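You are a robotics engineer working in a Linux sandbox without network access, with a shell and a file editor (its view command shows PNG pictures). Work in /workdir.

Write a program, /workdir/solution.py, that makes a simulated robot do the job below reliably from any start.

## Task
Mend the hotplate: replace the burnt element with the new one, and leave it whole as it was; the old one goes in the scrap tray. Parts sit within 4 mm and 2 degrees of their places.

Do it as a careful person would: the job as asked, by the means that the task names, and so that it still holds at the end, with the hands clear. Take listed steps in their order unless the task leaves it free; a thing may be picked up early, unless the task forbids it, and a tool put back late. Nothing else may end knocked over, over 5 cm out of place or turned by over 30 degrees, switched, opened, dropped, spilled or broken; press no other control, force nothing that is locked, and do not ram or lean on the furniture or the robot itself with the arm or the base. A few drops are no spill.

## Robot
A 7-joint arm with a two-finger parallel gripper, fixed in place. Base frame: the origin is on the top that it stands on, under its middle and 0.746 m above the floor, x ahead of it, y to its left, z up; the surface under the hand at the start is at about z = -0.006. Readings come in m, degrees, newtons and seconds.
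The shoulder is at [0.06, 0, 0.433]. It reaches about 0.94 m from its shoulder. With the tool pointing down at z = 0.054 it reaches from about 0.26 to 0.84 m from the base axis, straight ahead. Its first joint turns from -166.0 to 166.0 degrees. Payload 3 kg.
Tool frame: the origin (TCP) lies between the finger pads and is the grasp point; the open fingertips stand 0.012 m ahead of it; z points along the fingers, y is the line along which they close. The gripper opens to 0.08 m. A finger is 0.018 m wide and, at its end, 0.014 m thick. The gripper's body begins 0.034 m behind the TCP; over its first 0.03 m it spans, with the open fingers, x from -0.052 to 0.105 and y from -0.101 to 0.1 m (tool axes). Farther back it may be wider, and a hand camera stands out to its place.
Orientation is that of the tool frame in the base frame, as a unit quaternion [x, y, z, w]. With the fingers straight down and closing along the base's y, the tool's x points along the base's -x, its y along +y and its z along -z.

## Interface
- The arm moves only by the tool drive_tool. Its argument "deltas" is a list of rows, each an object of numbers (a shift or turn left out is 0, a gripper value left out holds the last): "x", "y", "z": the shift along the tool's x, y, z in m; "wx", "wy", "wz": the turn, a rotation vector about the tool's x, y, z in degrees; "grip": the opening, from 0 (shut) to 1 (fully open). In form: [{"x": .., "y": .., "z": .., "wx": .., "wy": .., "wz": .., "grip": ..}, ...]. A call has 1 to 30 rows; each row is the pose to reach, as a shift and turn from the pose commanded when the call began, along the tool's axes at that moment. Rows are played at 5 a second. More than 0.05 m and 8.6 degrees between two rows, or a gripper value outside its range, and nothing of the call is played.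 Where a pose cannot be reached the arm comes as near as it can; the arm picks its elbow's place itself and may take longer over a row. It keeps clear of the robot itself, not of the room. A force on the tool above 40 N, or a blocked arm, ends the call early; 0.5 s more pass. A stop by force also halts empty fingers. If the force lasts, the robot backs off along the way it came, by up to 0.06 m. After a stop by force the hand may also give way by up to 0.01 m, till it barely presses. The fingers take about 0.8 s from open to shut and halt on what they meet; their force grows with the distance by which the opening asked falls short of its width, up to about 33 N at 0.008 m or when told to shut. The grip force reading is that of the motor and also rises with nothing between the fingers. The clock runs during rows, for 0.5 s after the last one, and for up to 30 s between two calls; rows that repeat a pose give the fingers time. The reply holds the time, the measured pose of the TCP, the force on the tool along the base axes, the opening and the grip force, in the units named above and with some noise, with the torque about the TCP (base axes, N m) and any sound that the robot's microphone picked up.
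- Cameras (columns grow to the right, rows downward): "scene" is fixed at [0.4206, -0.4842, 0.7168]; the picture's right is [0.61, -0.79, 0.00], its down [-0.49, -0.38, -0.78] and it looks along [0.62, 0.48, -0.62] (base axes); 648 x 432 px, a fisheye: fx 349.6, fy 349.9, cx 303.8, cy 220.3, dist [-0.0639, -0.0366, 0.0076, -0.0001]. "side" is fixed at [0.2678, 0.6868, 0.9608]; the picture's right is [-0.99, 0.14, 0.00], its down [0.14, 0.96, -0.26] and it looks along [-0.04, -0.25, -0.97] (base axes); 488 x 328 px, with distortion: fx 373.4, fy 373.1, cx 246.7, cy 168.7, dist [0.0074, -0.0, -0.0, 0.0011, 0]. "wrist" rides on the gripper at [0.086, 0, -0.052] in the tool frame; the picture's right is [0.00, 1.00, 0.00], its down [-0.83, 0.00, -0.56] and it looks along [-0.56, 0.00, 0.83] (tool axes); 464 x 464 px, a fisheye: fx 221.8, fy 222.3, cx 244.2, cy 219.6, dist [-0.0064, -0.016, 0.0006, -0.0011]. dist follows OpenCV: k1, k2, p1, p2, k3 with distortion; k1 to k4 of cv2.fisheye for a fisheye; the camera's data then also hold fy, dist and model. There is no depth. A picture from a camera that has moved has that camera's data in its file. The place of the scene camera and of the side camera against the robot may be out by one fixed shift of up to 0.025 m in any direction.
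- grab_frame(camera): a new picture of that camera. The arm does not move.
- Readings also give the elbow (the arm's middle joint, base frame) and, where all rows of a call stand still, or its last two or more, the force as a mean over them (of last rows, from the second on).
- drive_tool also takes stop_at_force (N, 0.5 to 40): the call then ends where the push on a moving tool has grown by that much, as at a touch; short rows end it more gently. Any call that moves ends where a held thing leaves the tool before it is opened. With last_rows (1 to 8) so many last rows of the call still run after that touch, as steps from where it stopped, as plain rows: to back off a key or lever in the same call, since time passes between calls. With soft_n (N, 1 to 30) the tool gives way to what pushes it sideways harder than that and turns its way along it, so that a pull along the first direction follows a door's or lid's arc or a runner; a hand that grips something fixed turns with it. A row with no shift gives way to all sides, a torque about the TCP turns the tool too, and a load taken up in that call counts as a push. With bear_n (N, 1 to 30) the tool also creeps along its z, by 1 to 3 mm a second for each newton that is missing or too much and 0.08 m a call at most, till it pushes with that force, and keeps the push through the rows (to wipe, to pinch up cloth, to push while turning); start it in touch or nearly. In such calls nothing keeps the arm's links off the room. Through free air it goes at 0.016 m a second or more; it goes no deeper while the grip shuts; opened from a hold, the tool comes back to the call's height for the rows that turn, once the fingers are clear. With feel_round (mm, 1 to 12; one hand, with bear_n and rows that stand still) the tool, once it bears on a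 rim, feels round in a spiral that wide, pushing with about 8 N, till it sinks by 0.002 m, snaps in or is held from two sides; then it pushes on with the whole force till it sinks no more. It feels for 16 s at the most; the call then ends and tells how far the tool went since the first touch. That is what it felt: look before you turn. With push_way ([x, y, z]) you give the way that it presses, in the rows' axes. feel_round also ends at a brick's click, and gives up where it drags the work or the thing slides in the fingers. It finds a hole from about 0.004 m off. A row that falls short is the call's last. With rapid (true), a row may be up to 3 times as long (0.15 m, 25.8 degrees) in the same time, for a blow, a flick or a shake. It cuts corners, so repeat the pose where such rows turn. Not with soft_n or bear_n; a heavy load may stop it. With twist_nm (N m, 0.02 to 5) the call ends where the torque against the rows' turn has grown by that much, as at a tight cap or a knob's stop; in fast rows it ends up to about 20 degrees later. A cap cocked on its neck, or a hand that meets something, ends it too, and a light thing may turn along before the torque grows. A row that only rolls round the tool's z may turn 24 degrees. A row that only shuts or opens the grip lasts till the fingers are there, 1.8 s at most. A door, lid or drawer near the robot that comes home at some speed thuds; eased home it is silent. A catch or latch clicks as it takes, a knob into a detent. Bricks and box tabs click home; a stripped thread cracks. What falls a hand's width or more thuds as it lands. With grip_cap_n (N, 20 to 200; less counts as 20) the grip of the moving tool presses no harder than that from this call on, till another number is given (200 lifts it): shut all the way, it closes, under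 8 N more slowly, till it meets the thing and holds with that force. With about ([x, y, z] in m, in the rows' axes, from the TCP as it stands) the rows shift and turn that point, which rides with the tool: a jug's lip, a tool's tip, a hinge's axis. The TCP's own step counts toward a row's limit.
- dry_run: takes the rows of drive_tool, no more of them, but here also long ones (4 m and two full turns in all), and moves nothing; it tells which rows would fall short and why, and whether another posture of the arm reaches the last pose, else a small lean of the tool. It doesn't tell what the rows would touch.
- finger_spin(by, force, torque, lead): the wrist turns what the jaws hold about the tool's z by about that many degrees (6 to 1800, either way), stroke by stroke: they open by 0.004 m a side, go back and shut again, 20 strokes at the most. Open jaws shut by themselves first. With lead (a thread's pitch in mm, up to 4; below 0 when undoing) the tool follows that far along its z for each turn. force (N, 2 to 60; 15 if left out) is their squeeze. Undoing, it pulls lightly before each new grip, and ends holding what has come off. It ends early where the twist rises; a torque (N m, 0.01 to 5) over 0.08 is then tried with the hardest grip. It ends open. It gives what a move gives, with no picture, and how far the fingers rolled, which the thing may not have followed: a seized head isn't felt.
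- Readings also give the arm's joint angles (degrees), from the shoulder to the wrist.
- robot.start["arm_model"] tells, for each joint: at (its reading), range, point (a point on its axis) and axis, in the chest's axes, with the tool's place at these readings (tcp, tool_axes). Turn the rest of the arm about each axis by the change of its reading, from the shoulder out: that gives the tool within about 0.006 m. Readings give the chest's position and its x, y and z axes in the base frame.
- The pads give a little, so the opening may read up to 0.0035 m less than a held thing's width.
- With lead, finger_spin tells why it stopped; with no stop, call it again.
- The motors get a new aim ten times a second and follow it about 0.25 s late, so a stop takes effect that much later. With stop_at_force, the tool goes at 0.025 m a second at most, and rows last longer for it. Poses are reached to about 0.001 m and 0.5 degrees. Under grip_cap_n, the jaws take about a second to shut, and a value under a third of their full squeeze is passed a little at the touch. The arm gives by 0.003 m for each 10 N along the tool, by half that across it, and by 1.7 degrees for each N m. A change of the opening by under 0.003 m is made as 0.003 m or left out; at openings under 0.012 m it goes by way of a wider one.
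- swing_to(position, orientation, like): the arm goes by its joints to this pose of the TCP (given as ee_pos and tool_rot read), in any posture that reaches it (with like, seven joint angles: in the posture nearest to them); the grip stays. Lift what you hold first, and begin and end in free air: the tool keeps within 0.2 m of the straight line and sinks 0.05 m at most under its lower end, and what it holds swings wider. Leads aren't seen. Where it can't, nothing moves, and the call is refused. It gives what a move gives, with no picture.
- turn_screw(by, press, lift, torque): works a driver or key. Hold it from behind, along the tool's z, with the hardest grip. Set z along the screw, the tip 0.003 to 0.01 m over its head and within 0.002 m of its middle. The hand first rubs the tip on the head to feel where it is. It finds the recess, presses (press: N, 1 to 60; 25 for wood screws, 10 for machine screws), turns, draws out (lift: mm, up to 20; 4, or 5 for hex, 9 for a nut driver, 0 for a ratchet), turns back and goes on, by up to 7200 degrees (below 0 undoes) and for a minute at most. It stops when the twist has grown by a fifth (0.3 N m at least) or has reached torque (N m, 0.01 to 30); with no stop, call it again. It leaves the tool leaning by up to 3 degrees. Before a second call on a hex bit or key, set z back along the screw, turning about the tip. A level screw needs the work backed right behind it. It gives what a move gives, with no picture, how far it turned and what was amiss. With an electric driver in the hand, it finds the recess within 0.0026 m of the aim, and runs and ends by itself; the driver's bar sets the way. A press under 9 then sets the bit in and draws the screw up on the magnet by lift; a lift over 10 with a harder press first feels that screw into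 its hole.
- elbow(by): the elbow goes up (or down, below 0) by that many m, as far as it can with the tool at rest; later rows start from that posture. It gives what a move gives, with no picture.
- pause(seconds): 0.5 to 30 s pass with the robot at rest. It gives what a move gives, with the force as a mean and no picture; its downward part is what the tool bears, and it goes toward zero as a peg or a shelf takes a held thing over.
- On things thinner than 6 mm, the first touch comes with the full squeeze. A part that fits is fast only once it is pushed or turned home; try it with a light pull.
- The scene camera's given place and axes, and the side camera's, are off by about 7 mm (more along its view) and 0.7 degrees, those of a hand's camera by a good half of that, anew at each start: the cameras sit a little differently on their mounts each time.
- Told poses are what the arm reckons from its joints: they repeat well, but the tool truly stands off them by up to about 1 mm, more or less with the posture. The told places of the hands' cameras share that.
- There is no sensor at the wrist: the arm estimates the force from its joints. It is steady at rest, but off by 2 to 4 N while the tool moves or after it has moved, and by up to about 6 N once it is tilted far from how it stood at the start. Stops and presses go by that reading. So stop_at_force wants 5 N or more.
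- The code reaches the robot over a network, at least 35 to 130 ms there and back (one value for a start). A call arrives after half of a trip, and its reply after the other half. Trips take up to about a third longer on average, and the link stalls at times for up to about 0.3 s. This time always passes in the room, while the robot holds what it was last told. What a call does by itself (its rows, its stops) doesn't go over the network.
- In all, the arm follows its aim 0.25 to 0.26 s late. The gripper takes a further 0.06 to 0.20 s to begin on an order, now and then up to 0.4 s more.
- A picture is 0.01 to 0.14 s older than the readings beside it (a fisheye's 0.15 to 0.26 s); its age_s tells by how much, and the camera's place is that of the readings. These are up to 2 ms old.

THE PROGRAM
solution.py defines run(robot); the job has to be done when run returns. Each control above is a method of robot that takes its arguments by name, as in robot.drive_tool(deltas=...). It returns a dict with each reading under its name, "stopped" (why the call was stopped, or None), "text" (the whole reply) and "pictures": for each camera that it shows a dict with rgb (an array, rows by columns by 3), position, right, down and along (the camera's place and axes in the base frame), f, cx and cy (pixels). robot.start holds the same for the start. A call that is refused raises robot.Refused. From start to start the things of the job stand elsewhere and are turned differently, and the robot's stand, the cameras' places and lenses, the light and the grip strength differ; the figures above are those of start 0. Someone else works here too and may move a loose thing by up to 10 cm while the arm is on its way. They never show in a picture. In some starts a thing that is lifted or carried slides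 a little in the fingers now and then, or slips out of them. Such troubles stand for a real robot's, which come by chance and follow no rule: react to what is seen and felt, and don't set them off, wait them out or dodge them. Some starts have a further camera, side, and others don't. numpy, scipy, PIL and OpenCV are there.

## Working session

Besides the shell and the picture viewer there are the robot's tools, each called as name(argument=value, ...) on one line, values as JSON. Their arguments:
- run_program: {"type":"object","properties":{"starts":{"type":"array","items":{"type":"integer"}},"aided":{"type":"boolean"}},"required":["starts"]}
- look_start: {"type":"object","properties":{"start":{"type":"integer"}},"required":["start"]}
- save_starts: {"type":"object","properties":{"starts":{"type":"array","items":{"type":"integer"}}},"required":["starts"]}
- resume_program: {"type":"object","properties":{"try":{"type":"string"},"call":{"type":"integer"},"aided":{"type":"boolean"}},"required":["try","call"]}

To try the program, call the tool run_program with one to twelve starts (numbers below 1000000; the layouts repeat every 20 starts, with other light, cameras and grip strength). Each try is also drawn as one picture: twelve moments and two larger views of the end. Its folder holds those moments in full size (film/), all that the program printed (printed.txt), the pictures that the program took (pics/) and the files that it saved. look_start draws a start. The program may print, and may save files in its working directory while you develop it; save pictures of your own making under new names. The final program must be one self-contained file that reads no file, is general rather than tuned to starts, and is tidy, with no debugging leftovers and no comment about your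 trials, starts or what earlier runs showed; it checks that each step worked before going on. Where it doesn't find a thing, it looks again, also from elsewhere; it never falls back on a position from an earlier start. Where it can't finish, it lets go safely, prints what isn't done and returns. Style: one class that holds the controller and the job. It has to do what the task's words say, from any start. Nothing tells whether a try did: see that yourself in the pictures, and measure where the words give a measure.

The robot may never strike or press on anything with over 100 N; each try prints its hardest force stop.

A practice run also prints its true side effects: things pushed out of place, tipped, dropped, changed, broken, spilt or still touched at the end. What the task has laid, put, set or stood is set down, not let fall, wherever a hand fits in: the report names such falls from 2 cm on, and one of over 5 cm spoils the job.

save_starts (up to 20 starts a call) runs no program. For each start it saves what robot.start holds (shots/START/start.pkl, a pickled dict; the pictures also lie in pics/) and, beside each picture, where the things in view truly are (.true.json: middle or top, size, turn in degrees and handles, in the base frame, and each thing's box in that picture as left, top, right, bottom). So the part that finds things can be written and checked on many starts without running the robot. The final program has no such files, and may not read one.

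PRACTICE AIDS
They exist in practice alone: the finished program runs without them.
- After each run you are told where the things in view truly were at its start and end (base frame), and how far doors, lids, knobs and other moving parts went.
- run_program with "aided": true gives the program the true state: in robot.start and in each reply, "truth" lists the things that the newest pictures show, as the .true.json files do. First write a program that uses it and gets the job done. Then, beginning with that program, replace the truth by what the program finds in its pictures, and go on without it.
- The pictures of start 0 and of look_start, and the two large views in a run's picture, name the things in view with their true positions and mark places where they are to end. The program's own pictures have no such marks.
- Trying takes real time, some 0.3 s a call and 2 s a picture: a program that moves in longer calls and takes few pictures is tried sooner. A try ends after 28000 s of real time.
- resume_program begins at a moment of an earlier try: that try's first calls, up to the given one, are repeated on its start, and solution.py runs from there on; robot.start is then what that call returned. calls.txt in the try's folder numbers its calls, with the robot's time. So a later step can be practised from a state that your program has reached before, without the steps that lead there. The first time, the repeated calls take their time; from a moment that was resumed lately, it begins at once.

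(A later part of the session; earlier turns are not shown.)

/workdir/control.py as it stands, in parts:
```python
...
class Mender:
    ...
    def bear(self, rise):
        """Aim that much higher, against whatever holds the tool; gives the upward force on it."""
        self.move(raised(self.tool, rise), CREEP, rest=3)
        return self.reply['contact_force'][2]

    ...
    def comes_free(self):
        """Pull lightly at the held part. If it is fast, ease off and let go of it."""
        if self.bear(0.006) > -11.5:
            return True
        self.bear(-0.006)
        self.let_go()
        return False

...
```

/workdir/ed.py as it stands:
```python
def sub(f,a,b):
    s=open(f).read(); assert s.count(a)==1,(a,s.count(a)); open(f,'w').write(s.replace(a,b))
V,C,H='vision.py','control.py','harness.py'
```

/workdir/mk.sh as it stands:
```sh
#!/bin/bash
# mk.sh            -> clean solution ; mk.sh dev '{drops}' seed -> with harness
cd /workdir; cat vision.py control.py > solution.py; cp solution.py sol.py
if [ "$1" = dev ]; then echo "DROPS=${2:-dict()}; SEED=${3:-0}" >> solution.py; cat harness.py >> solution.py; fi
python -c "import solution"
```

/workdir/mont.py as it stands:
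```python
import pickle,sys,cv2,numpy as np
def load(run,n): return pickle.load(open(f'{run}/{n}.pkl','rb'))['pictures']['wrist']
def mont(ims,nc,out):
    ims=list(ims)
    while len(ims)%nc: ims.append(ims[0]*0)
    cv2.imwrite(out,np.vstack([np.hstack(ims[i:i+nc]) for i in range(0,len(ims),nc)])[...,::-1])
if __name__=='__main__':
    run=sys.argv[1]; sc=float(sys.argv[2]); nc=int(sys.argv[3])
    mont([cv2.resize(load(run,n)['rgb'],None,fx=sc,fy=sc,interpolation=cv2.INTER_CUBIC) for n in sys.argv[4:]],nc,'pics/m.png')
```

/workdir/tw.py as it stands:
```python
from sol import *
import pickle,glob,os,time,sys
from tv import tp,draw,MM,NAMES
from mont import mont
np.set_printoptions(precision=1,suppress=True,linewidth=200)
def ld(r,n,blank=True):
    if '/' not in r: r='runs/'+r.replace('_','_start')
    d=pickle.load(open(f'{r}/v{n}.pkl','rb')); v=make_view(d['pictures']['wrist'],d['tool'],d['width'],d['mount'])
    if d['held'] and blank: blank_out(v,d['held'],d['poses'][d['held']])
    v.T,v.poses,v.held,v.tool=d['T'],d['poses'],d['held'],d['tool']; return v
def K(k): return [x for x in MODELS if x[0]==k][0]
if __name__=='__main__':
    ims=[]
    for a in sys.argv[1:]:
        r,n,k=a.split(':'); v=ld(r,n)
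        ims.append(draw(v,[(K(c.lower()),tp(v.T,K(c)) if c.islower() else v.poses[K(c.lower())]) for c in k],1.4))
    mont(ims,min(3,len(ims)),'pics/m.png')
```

```bash
cd /workdir; python st.py 017; for s in 6 11 13 16; do echo == $s; grep -B2 -A4 '^Try.*slipped' runs/017_start$s/log.txt | grep -v '^look\|^--\|go failed' | cut -c1-150;  done; grep -h 'bear 6.0' runs/017*/log.txt | sed 's/.*, //;s/\].*//' | sort -n | tr '\n' ' '; grep -h survey runs/017*/log.txt; grep -h shut runs/017*/log.txt | awk '{print $7}' | sort -n | head -8 | tr '\n' ' '
```

```text
017_start13 31 accept new element True 0.74 err [1.  0.4 1.8] yaw 4.2 tilt 39.4/40
017_start13 32 accept new element True 0.93 err [-0.1 -1.7 -0.7] yaw 4.5 tilt 39.7/40
017_start13 33 look 33 t 270.7 roll 178 j35 -50 -112 new element err [-0.6 -1.3 -0.3] yaw 4.8 tilt 39.5/39 sure 0.71
017_start13 37 look 37 t 306.9 roll 36 j35 0 -11 new element err [-0.3  0.6 -0.2] yaw -2.3 tilt 2.4/2 sure 0.71
017_start14 24 accept new element True 0.86 err [-0.  -0.   0.6] yaw 4.1 tilt 0.0/0
017_start14 26 look 26 t 187.4 roll 41 j35 -6 7 new element err [ 0.2  0.  -0.4] yaw 2.5 tilt 0.1/0 sure 0.83
017_start16 43 accept grid False 0.08 err [-20.  -46.5   1.4] yaw -1.6 tilt 0.9/0
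017_start17 27 accept new element True 0.87 err [-1.2  0.7  0.4] yaw 2.8 tilt 0.0/0
017_start2 24 accept new element True 0.88 err [-0.4  1.2  0.4] yaw 2.7 tilt 0.0/0
017_start2 33 accept grid False 0.02 err [67.7 12.7 -1.1] yaw 1.7 tilt 0.6/0
017_start3 33 accept grid False 0.01 err [63.9 29.2  0.7] yaw -0.4 tilt 1.8/0
017_start6 24 accept new element False 0.04 err [-35.3 -62.    2.4] yaw 3.6 tilt 2.3/0
017_start9 24 accept new element True 0.84 err [-0.  -0.2  0.2] yaw 2.9 tilt 0.0/0
017_start9 30 accept new element True 0.73 err [-0.9  0.7  1.2] yaw 2.6 tilt 0.0/0
case                 133 mean [ 0.89 -0.3   0.04 -0.02 -0.06  0.03] sd [0.1  0.39 0.51 0.48 0.35 0.04]
grid                 63 mean [ 0.73  0.14  0.3   0.06 -0.16  0.05] sd [0.11 0.54 0.56 0.66 0.32 0.07]
held grid            63 mean [ 0.69  0.2   0.7  -0.5  -0.07  0.22] sd [0.05 0.63 0.5  0.51 0.35 0.17]
burnt element        25 mean [ 0.73  0.08 -0.15  0.53 -1.16  0.1 ] sd [0.15 0.5  1.36 0.97 2.94 0.15]
held burnt element   27 mean [ 0.85 -0.01  0.76 -0.34 -1.31  0.19] sd [0.07 0.86 0.77 0.43 3.05 0.41]
tray                 25 mean [ 0.77  0.02  0.38  0.04 -0.22  0.01] sd [0.12 0.63 0.82 0.66 0.34 0.03]
new element          47 mean [0.89 0.2  0.26 0.42 0.7  1.92] sd [0.06 0.53 0.61 0.68 1.31 7.94]
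held new element     44 mean [ 0.87  0.13  0.18 -0.13  0.24  0.04] sd [0.06 0.79 0.74 0.48 1.1  0.49]
snaps [22.1, 21.0, 25.7, 19.5, 20.8, 22.0, 20.9, 19.4, 25.4, 23.4, 21.4, 24.1]
== 6
  STOP 68.7 stopped in row 11: the held thing left the tool; the commanded pose is now  [0.3325, 0.2815, 0.1573]
Trying to take the grid off: the grid slipped out of the fingers
  accept grid True 0.83 err [-1.   0.5  0.2] yaw 0.3 tilt 0.0/0
== 11
  STOP 178.7 stopped in row 3: the held thing left the tool; the commanded pose is now t [0.3412, -0.0427, 0.0501]
Trying to fit the new element: the new element slipped out of the fingers
  accept new element True 0.93 err [ 0.1 -0.2  1.2] yaw -0.2 tilt 0.0/0
== 13
  STOP 127.6 stopped in row 2: the held thing left the tool; the commanded pose is now t [0.2078, 0.4352, 0.1208]
Trying to put the burnt element in the tray: the burnt element slipped out of the fingers
  accept case True 0.93 err [-0.7  0.2  0.2] yaw 0.3 tilt 0.1/0
  accept burnt element True 0.6 err [ 0.7 -3.   2.1] yaw -6.4 tilt 0.0/0
  STOP 228.8 stopped in row 15: the held thing left the tool; the commanded pose is now  [0.1014, 0.3682, 0.1213]
Trying to fit the new element: the new element slipped out of the fingers
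  accept new element True 0.74 err [1.  0.4 1.8] yaw 4.2 tilt 39.4/40
  UNTWIST [131.5, -12.8, -46.5, 167.0, -69.8, 27.5, -115.6] [131.5, -12.8, -46.5, 167.0, -69.8, 27.5, -115.6] None
  STOP 274.8 stopped in row 17: the held thing left the tool; the commanded pose is now  [0.1723, 0.4098, 0.1581]
Trying to fit the new element: the new element slipped out of the fingers
  accept case True 0.71 err [-1.1  0.2 -0.1] yaw 0.3 tilt 0.1/0
  accept new element True 0.8 err [-0.1  0.2  1. ] yaw -0.3 tilt 2.0/2
== 16
  STOP 187.1 stopped in row 11: the held thing left the tool; the commanded pose is now  [0.479, 0.1608, 0.1245]
Trying to fit the new element: the new element slipped out of the fingers
  accept case True 0.71 err [-0.2 -0.3  0.4] yaw 0.0 tilt 0.0/0
  accept new element True 0.85 err [0.3 0.7 1. ] yaw 0.5 tilt 0.0/0
  accept case True 0.89 err [-0.  -0.5 -0.1] yaw 0.1 tilt 0.0/0
  STOP 226.2 stopped in row 11: the force on the tool changed by as much as was asked; t [0.4797, 0.1606, 0.105]
Trying to fit the new element: the new element slipped out of the fingers
  accept case True 0.74 err [-0.2 -0.4  0.2] yaw 0.0 tilt 0.0/0
  accept new element True 0.9 err [0.1 0.6 0.9] yaw 0.4 tilt 0.0/0
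-7.7 -7.6 -7.3 -7.2 -6.9 -6.8 -6.7 -6.7 -6.5 -6.4 -6.4 -6.2 -6.2 -6.1 -6.1 -6.1 -5.9 -5.8 -5.8 -5.7 -5.5 -5.4 -5.0 -4.9 -4.5 -4.5 -4.4 -4.1 -4.1 -4.0 -3.9 -3.9 -3.9 -3.8 -3.8 -3.6 -3.5 -3.3 -3.2 -3.1 -3.1 -3.1 -2.9 -2.9 -2.9 -2.8 -2.8 -2.7 -2.6 -2.4 -2.0 -1.7 -1.6 -1.2 survey err [ 0.4 -0.4  0.8] yaw -0.3 tilt 0.0/0 [ 1.9 -1.6  2.2 -0.1  1.4 -0.9] 14
survey err [-0.   0.2  0.7] yaw -0.0 tilt 0.0/0 [ 3.3  3.8 -3.5 -4.  -0.1 -0.3] 15
survey err [ 0.5 -1.2 -1. ] yaw 0.1 tilt 0.0/0 [ 1.4  0.5  1.8 -0.9  1.1  1.5] 13
survey err [-0.5 -0.6 -0.1] yaw 0.3 tilt 0.0/0 [ 3.6 -0.6 -1.7  0.5 -0.7 -0.5] 17
survey err [-0.1 -0.2  0.3] yaw -0.6 tilt 0.0/0 [ 3.   5.   2.3 -2.1  2.8 -0.7] 17
survey err [ 0.2 -0.4  0.7] yaw -0.0 tilt 0.0/0 [4.5 3.5 1.1 0.7 1.3 0.6] 13
survey err [-0.7  0.2  0.3] yaw -0.6 tilt 0.0/0 [ 2.2  5.7 11.  -0.6  3.2  0.2] 14
survey err [-0.4  0.2  0.6] yaw 0.5 tilt 0.0/0 [ 1.1  0.9  0.1 -1.1  0.1 -0.3] 15
survey err [-0.1 -0.2 -0.1] yaw -0.4 tilt 0.0/0 [ 1.3  3.9  1.1 -5.2 -0.3 -1.7] 15
survey err [-0.5  0.7  0.2] yaw 0.0 tilt 0.0/0 [ 0.1  3.1  3.4 -1.   1.2  0.9] 14
survey err [-0.4 -0.8 -0.4] yaw -0.0 tilt 0.0/0 [-1.3  3.1  5.6 -1.6  0.5 -0.3] 19
survey err [-0.3 -0.7 -0.1] yaw -0.5 tilt 0.1/0 [ 2.2  4.3 -2.3 -4.2  4.2  1. ] 17
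0.02 0.024 0.027 0.031 0.031 0.033 0.033 0.034 
```

```bash
cd /workdir && grep -A14 -B4 'STOP 226.2' runs/017_start16/log.txt | cut -c1-150;  grep -A12 'look 31' runs/017_start13/log.txt | cut -c1-150; python tw.py 017_13:31:n 017_13:32:N 017_13:35:n
```

```text
look 31 t 220.3 roll 39 j35 -8 14 new element err [0.4 0.9 0.8] yaw -0.2 tilt 0.4/1 sure 0.92
  accept case True 0.95 err [-0.1 -0.4  0.3] yaw 0.1 tilt 0.0/0
look 32 t 222.8 roll 39 j35 -6 15 new element err [0.8 0.3 0.3] yaw 0.3 tilt 0.2/0 sure 0.91
  accept case True 0.89 err [-0.  -0.5 -0.1] yaw 0.1 tilt 0.0/0
  STOP 226.2 stopped in row 11: the force on the tool changed by as much as was asked; t [0.4797, 0.1606, 0.105]
Trying to fit the new element: the new element slipped out of the fingers
look 33 t 232.8 roll 0 j35 -17 14  
look 34 t 237.5 roll 80 j35 -4 3  
  accept case True 0.74 err [-0.2 -0.4  0.2] yaw 0.0 tilt 0.0/0
  accept new element True 0.9 err [0.1 0.6 0.9] yaw 0.4 tilt 0.0/0
look 35 t 244.1 roll 8 j35 -13 19  
  accept new element True 0.93 err [0.3 0.6 0.5] yaw 0.3 tilt 0.7/0
  shut 0.0255 [2.7, 1.1, 2.7] clear 0.048 [29.9, 29.8, -4.8, 142.2, 23.2, 8.1, -26.6]
  bear 6.0 [1.0, 0.5, -3.9] z 32.2
look 36 t 259.2 roll 8 j35 -8 21 new element err [0.3 0.1 0.8] yaw 1.2 tilt 0.6/0 sure 0.90
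look 37 t 261.2 roll 8 j35 -9 20 new element err [0.1 0.4 0. ] yaw 1.0 tilt 0.1/1 sure 0.91
  accept case True 0.99 err [ 0.3 -0.4  1.1] yaw 0.0 tilt 0.0/0
look 38 t 263.7 roll 8 j35 -8 21 new element err [0.4 0.5 0.1] yaw 1.2 tilt 0.2/1 sure 0.89
  accept case True 0.95 err [ 0.1 -0.2  0.5] yaw 0.0 tilt 0.0/0
look 31 t 239.5 roll 0 j35 -17 10  
  accept new element True 0.74 err [1.  0.4 1.8] yaw 4.2 tilt 39.4/40
  UNTWIST [131.5, -12.8, -46.5, 167.0, -69.8, 27.5, -115.6] [131.5, -12.8, -46.5, 167.0, -69.8, 27.5, -115.6] None
look 32 t 254.1 roll 175 j35 -27 -130  
  accept new element True 0.93 err [-0.1 -1.7 -0.7] yaw 4.5 tilt 39.7/40
  shut 0.025 [-1.5, -2.3, 2.4] clear 0.033 [110.5, 33.3, -19.3, 143.8, -137.3, 13.6, -32.1]
  bear 6.0 [-0.7, -1.4, -2.9] z 3.5
look 33 t 270.7 roll 178 j35 -50 -112 new element err [-0.6 -1.3 -0.3] yaw 4.8 tilt 39.5/39 sure 0.71
  STOP 274.8 stopped in row 17: the held thing left the tool; the commanded pose is now  [0.1723, 0.4098, 0.1581]
  go failed [207.2 434.5 157.9] [0.1723, 0.4098, 0.1581] [57.9, 16.0, 12.1, 153.6, -18.4, 4.6, -93.1] None
Trying to fit the new element: the new element slipped out of the fingers
look 34 t 280.4 roll 80 j35 12 -10  
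look 35 t 285.2 roll 0 j35 0 0  
```

View /workdir/pics/m.png

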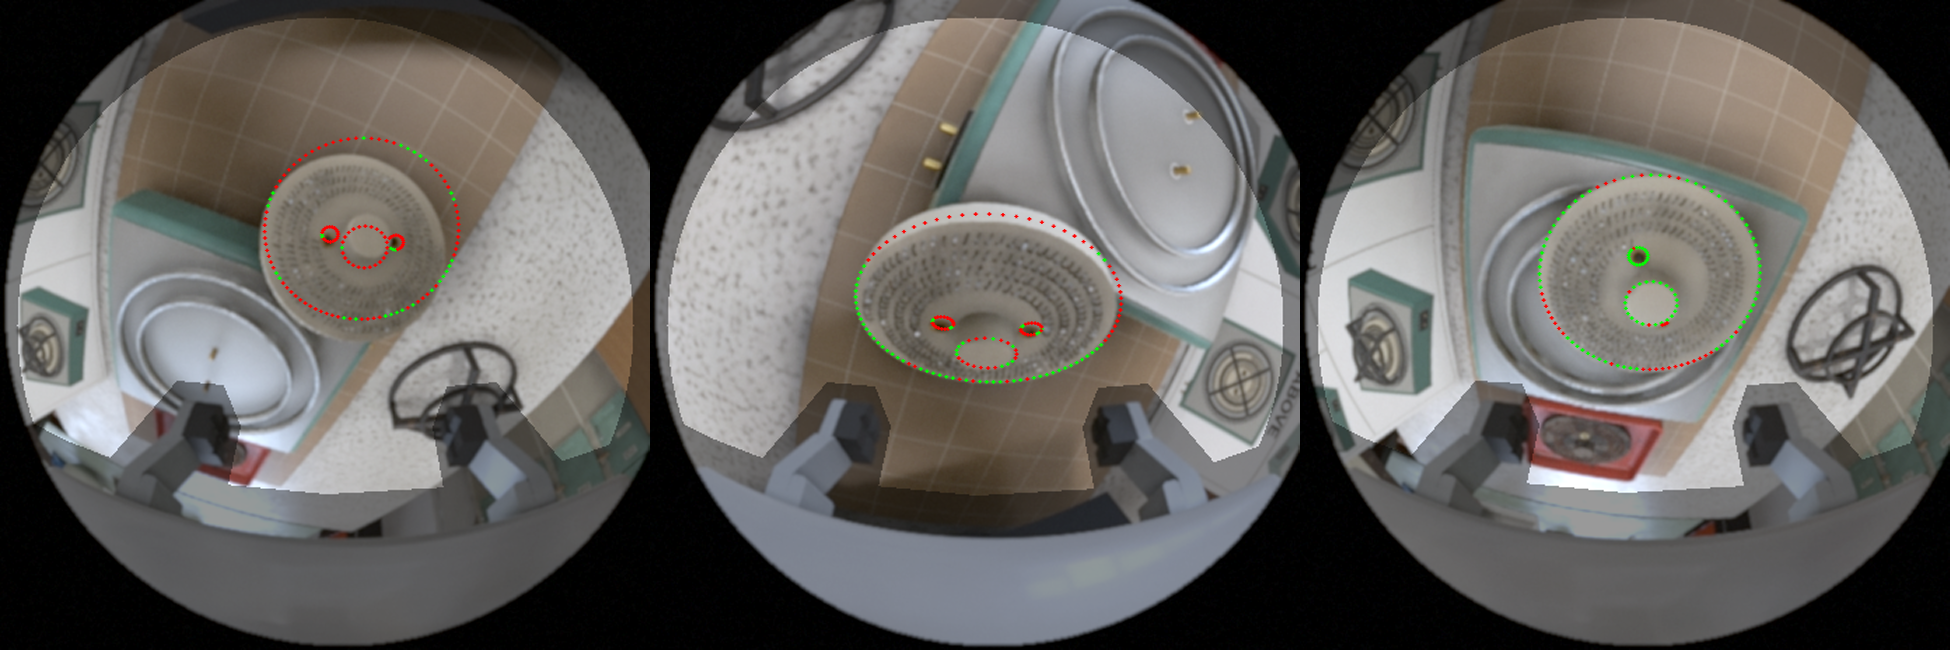

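```bash
cd /workdir && python - <<'EOF'
from ed import *
sub(C,"self.bear(0.006) > -11.5:","self.bear(0.006) > (-15 if self.held == 'grid' else -11.5):")
EOF
cp control.py control_v1.py; cp vision.py vision_v1.py
./mk.sh dev "{'grid':.6,'new element':1,'burnt element':1}" 1
```

```text
(no output)
```

run_program(starts=[18,20,21,22,23,24,25,26,27,28,29,30], aided=true)

```text
start 18: the program ran to its end; ended at 587 s after 352 calls; force stops 0; side effects: none; picture: runs/018_start18/film.png
truly, at the start (base frame, m): pan grid middle [0.499, 0.119, 0.085], turned -137.0 degrees; new element middle [0.34, -0.109, 0.019], turned 102.0 degrees; burnt element middle [0.499, 0.119, 0.077], turned -137.0 degrees; hotplate scrap top [0.663, 0.287, 0.009], turned -137.0 degrees; hotplate case middle [0.495, 0.123, 0.04], turned -137.0 degrees; brown board middle [0.496, 0.122, 0.001], turned -137.0 degrees; scrap tray middle [0.663, 0.287, 0.019], turned -137.0 degrees; hotplate leaflet middle [0.674, -0.067, 0.129], turned -137.0 degrees
truly, at the end (base frame, m): pan grid middle [0.499, 0.118, 0.085], turned -137.0 degrees; new element middle [0.499, 0.119, 0.077], turned -137.0 degrees; burnt element middle [0.664, 0.288, 0.023], turned -150.0 degrees; hotplate scrap top [0.663, 0.287, 0.009], turned -137.0 degrees; hotplate case middle [0.495, 0.123, 0.04], turned -137.0 degrees; brown board middle [0.496, 0.122, 0.001], turned -137.0 degrees; hotplate leaflet middle [0.674, -0.067, 0.129], turned -137.0 degrees; scrap tray middle [0.663, 0.287, 0.019], turned -137.0 degrees
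FORCED DROP burnt element 6 10 x1
Trying to put the burnt element in the tray: the burnt element slipped out of the fingers x1
FORCED DROP new element 9 23 x1
Trying to fit the new element: the new element slipped out of the fingers x2
Trying to fit the new element: the fingers met something on the way to the new element x3
Trying to fit the new element: the new element slipped out of the fingers x1
Trying to put the grid back: the grid slipped out of the fingers x1
The hotplate is mended. x1

start 20: the program ran to its end; ended at 501 s after 300 calls; force stops 0; side effects: none; picture: runs/018_start20/film.png
truly, at the start (base frame, m): pan grid middle [0.531, 0.101, 0.081], turned -140.0 degrees; new element middle [0.371, -0.066, 0.015], turned -126.0 degrees; burnt element middle [0.531, 0.101, 0.073], turned -140.0 degrees; hotplate scrap top [0.705, 0.259, 0.005], turned -140.0 degrees; hotplate leaflet middle [0.717, -0.079, 0.125], turned -140.0 degrees; hotplate case middle [0.527, 0.105, 0.036], turned -140.0 degrees; brown board middle [0.527, 0.105, -0.003], turned -140.0 degrees
truly, at the end (base frame, m): pan grid middle [0.53, 0.101, 0.081], turned -140.0 degrees; new element middle [0.531, 0.101, 0.073], turned -141.0 degrees; burnt element middle [0.705, 0.258, 0.019], turned -66.0 degrees; hotplate scrap top [0.705, 0.259, 0.005], turned -140.0 degrees; hotplate case middle [0.527, 0.106, 0.036], turned -140.0 degrees; brown board middle [0.527, 0.105, -0.003], turned -140.0 degrees; hotplate leaflet middle [0.717, -0.079, 0.125], turned -140.0 degrees; scrap tray middle [0.705, 0.259, 0.015], turned -140.0 degrees
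FORCED DROP burnt element 0 10 x1
Trying to put the burnt element in the tray: the burnt element slipped out of the fingers x1
Trying to fit the new element: the new element has moved x1
FORCED DROP new element 8 10 x1
Trying to fit the new element: the new element slipped out of the fingers x2
FORCED DROP grid 7 11 x1
Trying to put the grid back: the grid slipped out of the fingers x1
Trying to put the grid back: the grid has moved x1
The hotplate is mended. x1

start 21: the program ran to its end; ended at 404 s after 253 calls; force stops 0; side effects: none; picture: runs/018_start21/film.png
truly, at the start (base frame, m): pan grid middle [0.468, -0.022, 0.085], turned -147.0 degrees; new element middle [0.279, -0.211, 0.019], turned 146.0 degrees; burnt element middle [0.468, -0.022, 0.077], turned -147.0 degrees; hotplate scrap top [0.66, 0.113, 0.009], turned -147.0 degrees; hotplate case middle [0.465, -0.018, 0.04], turned -147.0 degrees; brown board middle [0.465, -0.018, 0.001], turned -147.0 degrees; scrap tray middle [0.66, 0.113, 0.019], turned -147.0 degrees; hotplate leaflet middle [0.601, -0.254, 0.129], turned -147.0 degrees
truly, at the end (base frame, m): pan grid middle [0.467, -0.023, 0.085], turned -147.0 degrees; new element middle [0.468, -0.023, 0.077], turned -147.0 degrees; burnt element middle [0.66, 0.112, 0.023], turned -119.0 degrees; hotplate scrap top [0.661, 0.113, 0.009], turned -147.0 degrees; hotplate case middle [0.465, -0.018, 0.04], turned -147.0 degrees; brown board middle [0.465, -0.018, 0.001], turned -147.0 degrees; hotplate leaflet middle [0.601, -0.254, 0.129], turned -147.0 degrees; scrap tray middle [0.661, 0.113, 0.019], turned -147.0 degrees
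FORCED DROP burnt element 6 10 x1
Trying to put the burnt element in the tray: the burnt element slipped out of the fingers x1
FORCED DROP new element 1 13 x1
Trying to fit the new element: the new element slipped out of the fingers x1
FORCED DROP grid 1 11 x1
Trying to put the grid back: the grid slipped out of the fingers x1
The hotplate is mended. x1

start 22: the program ran to its end; ended at 455 s after 270 calls; force stops 0; side effects: none; picture: runs/018_start22/film.png
truly, at the start (base frame, m): pan grid middle [0.382, 0.332, 0.087], turned 5.0 degrees; new element middle [0.647, 0.306, 0.021], turned -87.0 degrees; burnt element middle [0.382, 0.332, 0.079], turned 5.0 degrees; hotplate scrap top [0.149, 0.299, 0.012], turned 5.0 degrees; hotplate leaflet middle [0.342, 0.586, 0.131], turned 5.0 degrees; hotplate case middle [0.383, 0.326, 0.042], turned 5.0 degrees; brown board middle [0.383, 0.327, 0.003], turned 5.0 degrees; scrap tray middle [0.149, 0.299, 0.022], turned 5.0 degrees; gherkin middle [0.263, 0.794, 0.168], turned 175.0 degrees; open gherkin jar middle [0.252, 0.811, 0.178], turned 95.0 degrees; gherkin middle [0.269, 0.823, 0.169], turned -145.0 degrees
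truly, at the end (base frame, m): pan grid middle [0.382, 0.33, 0.087], turned 5.0 degrees; new element middle [0.383, 0.331, 0.079], turned 5.0 degrees; burnt element middle [0.15, 0.3, 0.025], turned 155.0 degrees; hotplate scrap top [0.149, 0.299, 0.012], turned 5.0 degrees; hotplate case middle [0.383, 0.326, 0.042], turned 5.0 degrees; brown board middle [0.383, 0.327, 0.003], turned 5.0 degrees; hotplate leaflet middle [0.342, 0.586, 0.131], turned 5.0 degrees; scrap tray middle [0.149, 0.299, 0.022], turned 5.0 degrees
FORCED DROP burnt element 0 29 x1
Trying to put the burnt element in the tray: the burnt element slipped out of the fingers x1
FORCED DROP new element 1 17 x1
Trying to fit the new element: the new element slipped out of the fingers x1
Trying to put the grid back: the grid has moved x1
FORCED DROP grid 10 12 x1
Trying to put the grid back: the grid slipped out of the fingers x1
The hotplate is mended. x1

start 23: the program ran to its end; ended at 476 s after 286 calls; force stops 0; side effects: none; picture: runs/018_start23/film.png
truly, at the start (base frame, m): pan grid middle [0.519, 0.117, 0.079], turned -137.0 degrees; new element middle [0.36, -0.059, 0.013], turned -52.0 degrees; burnt element middle [0.519, 0.117, 0.071], turned -137.0 degrees; hotplate scrap top [0.684, 0.284, 0.003], turned -137.0 degrees
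truly, at the end (base frame, m): pan grid middle [0.52, 0.116, 0.079], turned -137.0 degrees; new element middle [0.52, 0.116, 0.071], turned -136.0 degrees; burnt element middle [0.685, 0.284, 0.017], turned 161.0 degrees; hotplate scrap top [0.684, 0.284, 0.003], turned -137.0 degrees; hotplate case middle [0.516, 0.12, 0.034], turned -137.0 degrees; brown board middle [0.515, 0.12, -0.005], turned -137.0 degrees; hotplate leaflet middle [0.723, -0.047, 0.123], turned -137.0 degrees; scrap tray middle [0.684, 0.284, 0.013], turned -137.0 degrees
Trying to take the grid off: the grid slipped out of the fingers x1
FORCED DROP burnt element 0 10 x1
Trying to put the burnt element in the tray: the burnt element slipped out of the fingers x1
Trying to fit the new element: the new element slipped out of the fingers x1
FORCED DROP new element 15 16 x1
Trying to fit the new element: the new element slipped out of the fingers x1
FORCED DROP grid 2 11 x1
Trying to put the grid back: the grid slipped out of the fingers x1
The hotplate is mended. x1

start 24: the program ran to its end; ended at 417 s after 260 calls; force stops 0; side effects: none; picture: runs/018_start24/film.png
truly, at the start (base frame, m): pan grid middle [0.547, 0.102, 0.082], turned -137.0 degrees; new element middle [0.401, -0.099, 0.016], turned 84.0 degrees; burnt element middle [0.547, 0.102, 0.074], turned -137.0 degrees; hotplate scrap top [0.711, 0.27, 0.006], turned -137.0 degrees; hotplate case middle [0.543, 0.106, 0.037], turned -137.0 degrees; brown board middle [0.543, 0.106, -0.002], turned -137.0 degrees; scrap tray middle [0.711, 0.27, 0.016], turned -137.0 degrees
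truly, at the end (base frame, m): pan grid middle [0.546, 0.102, 0.082], turned -137.0 degrees; new element middle [0.547, 0.102, 0.074], turned -137.0 degrees; burnt element middle [0.711, 0.27, 0.02], turned -62.0 degrees; hotplate scrap top [0.712, 0.27, 0.006], turned -137.0 degrees; hotplate case middle [0.543, 0.106, 0.037], turned -137.0 degrees; brown board middle [0.543, 0.106, -0.002], turned -137.0 degrees; hotplate leaflet middle [0.676, -0.137, 0.126], turned -137.0 degrees; scrap tray middle [0.712, 0.27, 0.016], turned -137.0 degrees
FORCED DROP burnt element 0 10 x1
Trying to put the burnt element in the tray: the burnt element slipped out of the fingers x1
FORCED DROP new element 21 26 x1
Trying to fit the new element: the new element slipped out of the fingers x1
FORCED DROP grid 3 11 x1
Trying to put the grid back: the grid slipped out of the fingers x1
The hotplate is mended. x1

start 25: the program ran to its end; ended at 471 s after 287 calls; force stops 0; side effects: none; picture: runs/018_start25/film.png
truly, at the start (base frame, m): pan grid middle [0.383, -0.364, 0.079], turned 166.0 degrees; new element middle [0.103, -0.285, 0.013], turned -102.0 degrees; burnt element middle [0.383, -0.364, 0.071], turned 166.0 degrees; hotplate scrap top [0.613, -0.413, 0.003], turned 166.0 degrees; hotplate leaflet middle [0.32, -0.611, 0.123], turned 166.0 degrees; hotplate case middle [0.384, -0.359, 0.034], turned 166.0 degrees; brown board middle [0.384, -0.36, -0.005], turned 166.0 degrees
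truly, at the end (base frame, m): pan grid middle [0.446, -0.113, 0.012], turned -149.0 degrees; new element middle [0.103, -0.285, 0.013], turned -102.0 degrees; burnt element middle [0.502, -0.391, 0.054], turned -173.0 degrees; hotplate scrap top [0.613, -0.413, 0.003], turned 166.0 degrees; hotplate leaflet middle [0.314, -0.65, 0.123], turned 157.0 degrees; gherkin middle [0.339, -0.84, 0.159], turned -24.0 degrees; gherkin middle [0.364, -0.855, 0.158], turned -64.0 degrees; open gherkin jar middle [0.344, -0.86, 0.169], turned -104.0 degrees; gherkin middle [0.324, -0.865, 0.161], turned 16.0 degrees; hotplate case middle [0.384, -0.359, 0.034], turned 166.0 degrees; brown board middle [0.384, -0.36, -0.005], turned 166.0 degrees; scrap tray middle [0.613, -0.413, 0.013], turned 166.0 degrees
FORCED DROP grid 6 11 x1
Trying to take the grid off: the grid slipped out of the fingers x1
FORCED DROP burnt element 4 10 x1
Trying to put the burnt element in the tray: the burnt element slipped out of the fingers x1
Trying to put the burnt element in the tray: the burnt element has moved x7
Not done: put the burnt element in the tray; fit the new element; put the grid back x1

start 26: the program ran to its end; ended at 421 s after 262 calls; force stops 0; side effects: none; picture: runs/018_start26/film.png
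truly, at the start (base frame, m): pan grid middle [0.501, 0.083, 0.086], turned -140.0 degrees; new element middle [0.327, -0.136, 0.02], turned 3.0 degrees; burnt element middle [0.501, 0.083, 0.078], turned -140.0 degrees; hotplate scrap top [0.675, 0.242, 0.01], turned -140.0 degrees; hotplate case middle [0.498, 0.087, 0.041], turned -140.0 degrees; brown board middle [0.498, 0.087, 0.002], turned -140.0 degrees
truly, at the end (base frame, m): pan grid middle [0.502, 0.082, 0.086], turned -140.0 degrees; new element middle [0.501, 0.083, 0.078], turned -140.0 degrees; burnt element middle [0.675, 0.241, 0.024], turned -110.0 degrees; hotplate scrap top [0.675, 0.242, 0.01], turned -140.0 degrees; hotplate case middle [0.498, 0.087, 0.041], turned -140.0 degrees; brown board middle [0.498, 0.087, 0.002], turned -140.0 degrees; hotplate leaflet middle [0.665, -0.112, 0.13], turned -140.0 degrees; scrap tray middle [0.675, 0.242, 0.02], turned -140.0 degrees
FORCED DROP burnt element 7 10 x1
Trying to put the burnt element in the tray: the burnt element slipped out of the fingers x1
Trying to fit the new element: the new element has moved x1
FORCED DROP new element 23 26 x1
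Trying to fit the new element: the new element slipped out of the fingers x1
FORCED DROP grid 9 11 x1
Trying to put the grid back: the grid slipped out of the fingers x1
The hotplate is mended. x1

start 27: the program ran to its end; ended at 579 s after 340 calls; force stops 0; side effects: none; picture: runs/018_start27/film.png
truly, at the start (base frame, m): pan grid middle [0.453, 0.167, 0.088], turned -174.0 degrees; new element middle [0.252, 0.259, 0.022], turned 179.0 degrees; burnt element middle [0.453, 0.167, 0.08], turned -174.0 degrees; hotplate scrap top [0.686, 0.201, 0.013], turned -174.0 degrees; hotplate leaflet middle [0.48, -0.086, 0.132], turned -174.0 degrees; hotplate case middle [0.453, 0.173, 0.043], turned -174.0 degrees; brown board middle [0.453, 0.172, 0.004], turned -174.0 degrees; scrap tray middle [0.686, 0.201, 0.023], turned -174.0 degrees; gherkin middle [0.577, -0.294, 0.169], turned -4.0 degrees; gherkin middle [0.606, -0.3, 0.167], turned -44.0 degrees; open gherkin jar middle [0.588, -0.311, 0.179], turned -84.0 degrees; gherkin middle [0.571, -0.323, 0.17], turned 36.0 degrees; gherkin middle [0.6, -0.328, 0.166], turned -84.0 degrees
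truly, at the end (base frame, m): pan grid middle [0.453, 0.167, 0.088], turned -174.0 degrees; new element middle [0.453, 0.167, 0.08], turned -173.0 degrees; burnt element middle [0.687, 0.2, 0.026], turned -146.0 degrees; hotplate scrap top [0.686, 0.202, 0.013], turned -174.0 degrees; hotplate case middle [0.452, 0.173, 0.043], turned -174.0 degrees; brown board middle [0.453, 0.172, 0.004], turned -174.0 degrees; hotplate leaflet middle [0.48, -0.086, 0.132], turned -174.0 degrees; scrap tray middle [0.686, 0.202, 0.023], turned -174.0 degrees
FORCED DROP burnt element 5 10 x1
Trying to put the burnt element in the tray: the burnt element slipped out of the fingers x1
Trying to put the burnt element in the tray: the burnt element has moved x1
FORCED DROP new element 2 9 x1
Trying to fit the new element: the new element slipped out of the fingers x3
FORCED DROP grid 6 11 x1
Trying to put the grid back: the grid slipped out of the fingers x2
The hotplate is mended. x1

start 28: the program ran to its end; ended at 625 s after 367 calls; force stops 0; side effects: none; picture: runs/018_start28/film.png
truly, at the start (base frame, m): pan grid middle [0.243, 0.457, 0.083], turned -88.0 degrees; new element middle [0.326, 0.235, 0.017], turned -97.0 degrees; burnt element middle [0.243, 0.457, 0.075], turned -88.0 degrees; hotplate scrap top [0.227, 0.691, 0.007], turned -88.0 degrees; hotplate case middle [0.238, 0.456, 0.038], turned -88.0 degrees; brown board middle [0.238, 0.456, -0.001], turned -88.0 degrees; scrap tray middle [0.227, 0.691, 0.017], turned -88.0 degrees; hotplate leaflet middle [0.505, 0.446, 0.127], turned -89.0 degrees
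truly, at the end (base frame, m): pan grid middle [0.243, 0.457, 0.083], turned -88.0 degrees; new element middle [0.243, 0.457, 0.075], turned -89.0 degrees; burnt element middle [0.226, 0.693, 0.021], turned -74.0 degrees; hotplate scrap top [0.227, 0.692, 0.007], turned -88.0 degrees; hotplate case middle [0.237, 0.457, 0.038], turned -88.0 degrees; brown board middle [0.238, 0.457, -0.001], turned -88.0 degrees; hotplate leaflet middle [0.505, 0.446, 0.127], turned -89.0 degrees; scrap tray middle [0.227, 0.692, 0.017], turned -88.0 degrees
FORCED DROP grid 0 11 x1
Trying to take the grid off: the grid slipped out of the fingers x1
FORCED DROP burnt element 7 10 x1
Trying to put the burnt element in the tray: the burnt element slipped out of the fingers x1
FORCED DROP new element 4 10 x1
Trying to fit the new element: the new element slipped out of the fingers x1
Trying to fit the new element: the fingers met something on the way to the new element x5
Trying to put the grid back: the grid has moved x1
The hotplate is mended. x1

start 29: the program ran to its end; ended at 366 s after 226 calls; force stops 0; side effects: hotplate old was dropped, not set down; picture: runs/018_start29/film.png
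truly, at the start (base frame, m): pan grid middle [0.444, 0.25, 0.086], turned 6.0 degrees; new element middle [0.731, 0.329, 0.02], turned -161.0 degrees; burnt element middle [0.444, 0.25, 0.078], turned 6.0 degrees; hotplate scrap top [0.211, 0.217, 0.01], turned 6.0 degrees; gherkin middle [0.293, 0.717, 0.165], turned 136.0 degrees; gherkin middle [0.322, 0.712, 0.166], turned 176.0 degrees; open gherkin jar middle [0.311, 0.729, 0.176], turned 96.0 degrees; gherkin middle [0.299, 0.746, 0.163], turned 96.0 degrees; gherkin middle [0.328, 0.741, 0.168], turned -144.0 degrees; hotplate leaflet middle [0.41, 0.508, 0.13], turned 4.0 degrees; scrap tray middle [0.211, 0.217, 0.02], turned 6.0 degrees; tin lid middle [0.359, 0.854, 0.121], turned 96.0 degrees; hotplate case middle [0.444, 0.244, 0.041], turned 6.0 degrees
truly, at the end (base frame, m): pan grid middle [0.443, 0.249, 0.086], turned 6.0 degrees; new element middle [0.443, 0.25, 0.078], turned 6.0 degrees; burnt element middle [0.205, 0.213, 0.024], turned 123.0 degrees; hotplate scrap top [0.211, 0.217, 0.01], turned 6.0 degrees; hotplate case middle [0.444, 0.244, 0.041], turned 6.0 degrees; brown board middle [0.444, 0.245, 0.002], turned 6.0 degrees; hotplate leaflet middle [0.41, 0.508, 0.13], turned 4.0 degrees; scrap tray middle [0.211, 0.217, 0.02], turned 6.0 degrees
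FORCED DROP burnt element 23 24 x1
Trying to put the burnt element in the tray: the burnt element slipped out of the fingers x1
FORCED DROP new element 26 30 x1
Trying to fit the new element: the new element slipped out of the fingers x1
Trying to put the grid back: the grid has moved x1
The hotplate is mended. x1

start 30: the program ran to its end; ended at 475 s after 302 calls; force stops 0; side effects: none; picture: runs/018_start30/film.png
truly, at the start (base frame, m): pan grid middle [0.363, -0.343, 0.085], turned 169.0 degrees; new element middle [0.18, -0.235, 0.019], turned -117.0 degrees; burnt element middle [0.363, -0.343, 0.078], turned 169.0 degrees; hotplate scrap top [0.596, -0.376, 0.01], turned 169.0 degrees; hotplate leaflet middle [0.348, -0.605, 0.13], turned 168.0 degrees; hotplate case middle [0.364, -0.337, 0.04], turned 169.0 degrees; brown board middle [0.364, -0.338, 0.001], turned 169.0 degrees
truly, at the end (base frame, m): pan grid middle [0.363, -0.342, 0.085], turned 170.0 degrees; new element middle [0.363, -0.343, 0.078], turned 168.0 degrees; burnt element middle [0.597, -0.376, 0.023], turned -146.0 degrees; hotplate scrap top [0.597, -0.376, 0.01], turned 169.0 degrees; hotplate case middle [0.364, -0.337, 0.04], turned 169.0 degrees; brown board middle [0.364, -0.338, 0.001], turned 169.0 degrees; hotplate leaflet middle [0.348, -0.605, 0.13], turned 168.0 degrees; scrap tray middle [0.597, -0.376, 0.02], turned 169.0 degrees
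FORCED DROP grid 2 11 x1
Trying to take the grid off: the grid slipped out of the fingers x1
FORCED DROP burnt element 7 10 x1
Trying to put the burnt element in the tray: the burnt element slipped out of the fingers x1
Trying to put the burnt element in the tray: the burnt element has moved x2
FORCED DROP new element 0 14 x1
Trying to fit the new element: the new element slipped out of the fingers x1
Trying to fit the new element: the new element has moved x1
The hotplate is mended. x1
```

```bash
cd /workdir && for s in 25 27 30; do echo == $s; grep -A60 'FORCED DROP burnt' runs/018_start$s/log.txt | grep 'accept burnt\|STOP\|HEARD' | cut -c1-100 | head -14; done; for s in 18 28; do echo == $s; grep -B6 'fingers met' runs/018_start$s/log.txt | grep 'accept new\|STOP\|look' | cut -c1-130 | sed 's/the force on.*; t//' | head -9; done; grep -A6 'FORCED DROP burnt' runs/018_start25/log.txt | grep look
```

```text
== 25
  accept burnt element True 0.45 err [-41.6 184.7   5.6] yaw -4.8 tilt 11.5/54
  accept burnt element False 0.01 err [-45.8 183.3   5.4] yaw -1.3 tilt 10.8/54
  accept burnt element False 0.37 err [-73.  264.4   1.9] yaw 84.0 tilt 0.6/54
  accept burnt element False 0.34 err [-62.  275.   12.2] yaw 76.6 tilt 0.1/54
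  accept burnt element True 0.38 err [-79.  280.3  12.1] yaw 6.2 tilt 0.0/54
  accept burnt element False 0.05 err [-76.  285.   14.1] yaw 6.3 tilt 0.3/54
  accept burnt element False 0.36 err [-83.4 284.8   2.1] yaw 8.0 tilt 1.4/54
  accept burnt element False 0.31 err [-75.3 297.1  12. ] yaw 41.9 tilt 0.0/54
  accept burnt element True 0.38 err [-79.  280.5  11.8] yaw 6.4 tilt 0.0/54
  accept burnt element False 0.18 err [-86.7 274.7  13.5] yaw 6.9 tilt 0.9/54
  accept burnt element False 0.37 err [-83.4 285.    2.3] yaw 8.5 tilt 1.7/54
  accept burnt element False 0.28 err [-74.9 296.7  11.8] yaw 41.0 tilt 0.0/54
  accept burnt element True 0.38 err [-79.4 280.1  12.2] yaw 6.5 tilt 0.0/54
  accept burnt element False 0.03 err [-82.3 280.8  14.5] yaw 7.9 tilt 0.4/54
== 27
  accept burnt element True 0.39 err [-16.2  -7.4  13.1] yaw -0.2 tilt 9.1/18
  accept burnt element False 0.31 err [-17.6  -4.6  14.5] yaw 1.0 tilt 9.9/18
  accept burnt element True 0.63 err [0.6 0.4 0.9] yaw 0.7 tilt 18.6/18
  accept burnt element True 0.57 err [ 0.1  0.4 -0.8] yaw 0.1 tilt 17.4/18
  STOP 208.2 stopped in row 21: the force on the tool changed by as much as was asked; t [0.6877, 0.
  accept burnt element True 0.86 err [1.1 1.1 0. ] yaw 1.3 tilt 0.1/0
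  STOP 295.4 stopped in row 3: the held thing left the tool; the commanded pose is now t [0.2917, 0.
  STOP 347.6 stopped in row 6: the held thing left the tool; the commanded pose is now t [0.4536, 0.
== 30
  accept burnt element True 0.47 err [-58.8 188.   21.8] yaw -25.2 tilt 11.4/18
  accept burnt element False 0.0 err [-58.4 184.9  19.8] yaw -24.5 tilt 12.3/18
  accept burnt element True 0.42 err [-11.8  11.1   4.2] yaw -89.2 tilt 10.7/18
  accept burnt element False 0.29 err [-11.4   9.5   5.4] yaw -88.5 tilt 12.1/18
  accept burnt element True 0.52 err [ 0.1 -0.5  1.5] yaw 0.1 tilt 19.1/18
  accept burnt element True 0.53 err [ 0.1 -0.5  0.1] yaw -0.8 tilt 17.6/18
  STOP 255.6 stopped in row 22: the force on the tool changed by as much as was asked; t [0.5975, -0
  accept burnt element True 0.9 err [ 0.5 -0.3  0.7] yaw -0.5 tilt 0.3/0
== 18
look 38 t 292.5 roll 80 j35 19 -13  
look 39 t 297.5 roll 0 j35 6 -3  
  accept new element True 0.95 err [1.  0.8 0.7] yaw 6.0 tilt 38.3/38
look 40 t 313.8 roll 10 j35 -124 23  
  accept new element True 0.82 err [ 0.7 -0.3  0.4] yaw 5.3 tilt 37.9/38
look 41 t 334.7 roll 0 j35 -2 1  
look 42 t 339.6 roll 80 j35 8 -4  
  accept new element True 0.91 err [1.  0.8 0.8] yaw 5.1 tilt 37.9/38
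look 43 t 353.6 roll 9 j35 -125 20  
== 28
look 36 t 289.5 roll 80 j35 0 0  
  accept new element True 0.91 err [-1.5  0.3  0.2] yaw 1.7 tilt 38.0/38
look 37 t 305.1 roll 5 j35 27 -30  
  accept new element True 0.84 err [-0.7  0.5 -0.2] yaw -0.5 tilt 37.9/38
look 38 t 317.0 roll 0 j35 9 -6  
look 39 t 321.9 roll 80 j35 23 -18  
  accept new element True 0.89 err [-1.5  0.1  0.3] yaw 1.4 tilt 37.9/38
look 40 t 334.3 roll 5 j35 27 -29  
  accept new element True 0.82 err [-0.8  0.5 -0.2] yaw -0.3 tilt 37.6/38
look 26 t 195.6 roll 80 j35 20 -20  
look 27 t 200.5 roll 0 j35 5 -6  
look 28 t 206.2 roll -19 j35 11 4  
```

```bash
cd /workdir && python tw.py 018_25:26:C 018_25:27:C 018_25:28:B; grep -A3 'look 40' runs/018_start18/log.txt | cut -c1-200; grep -B3 -A1 shut runs/018_start28/log.txt | tail -12 | head -5| cut -c1-200;  grep -B3 -A1 shut runs/018_start18/log.txt | grep -A2 '/38'| cut -c1-200; grep -h 'accept.*True' runs/018*/log.txt | awk -F/ '$2>5' | awk '{print $2,$(NF)}' | sed 's/ .*\// /' | uniq | tr '\n' ';'
```

```text
look 40 t 313.8 roll 10 j35 -124 23  
  accept new element True 0.82 err [ 0.7 -0.3  0.4] yaw 5.3 tilt 37.9/38
Trying to fit the new element: the fingers met something on the way to the new element
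  UNTWIST [156.1, 7.1, -151.3, 164.2, 8.9, 22.1, -6.2] [4.2, -6.2, -1.9, 164.3, -0.7, 21.9, 0.4] None
--
  UNTWIST [-52.8, 35.2, 86.2, 173.0, 12.8, -11.6, -40.2] [-25.2, 20.6, 42.6, 162.7, -77.3, -21.9, 37.5] None
look 52 t 456.0 roll 4 j35 28 -29  
  accept new element True 0.81 err [-0.6  0.6 -0.1] yaw -1.2 tilt 37.7/38
  shut 0.0252 [2.6, -2.7, 0.5] clear 0.017 [-10.5, 59.7, 41.0, 155.9, 1.6, -32.0, -42.2]
  accept new element True 0.82 err [0.9 0.1 0.3] yaw 5.2 tilt 37.6/38
  shut 0.0251 [-2.5, -0.2, -1.1] clear 0.008 [50.0, 43.4, -43.7, 155.3, 135.0, 62.2, -112.2]
  bear 6.0 [-1.4, 2.4, -5.2] z 3.4
new 38;grid 31;burnt 21;grid 8;grid 26;grid 29;burnt 54;burnt 16;grid 9;burnt 18;new 34;new 35;grid 32;grid 31;burnt 14;new 38;grid 31;burnt 18;
```

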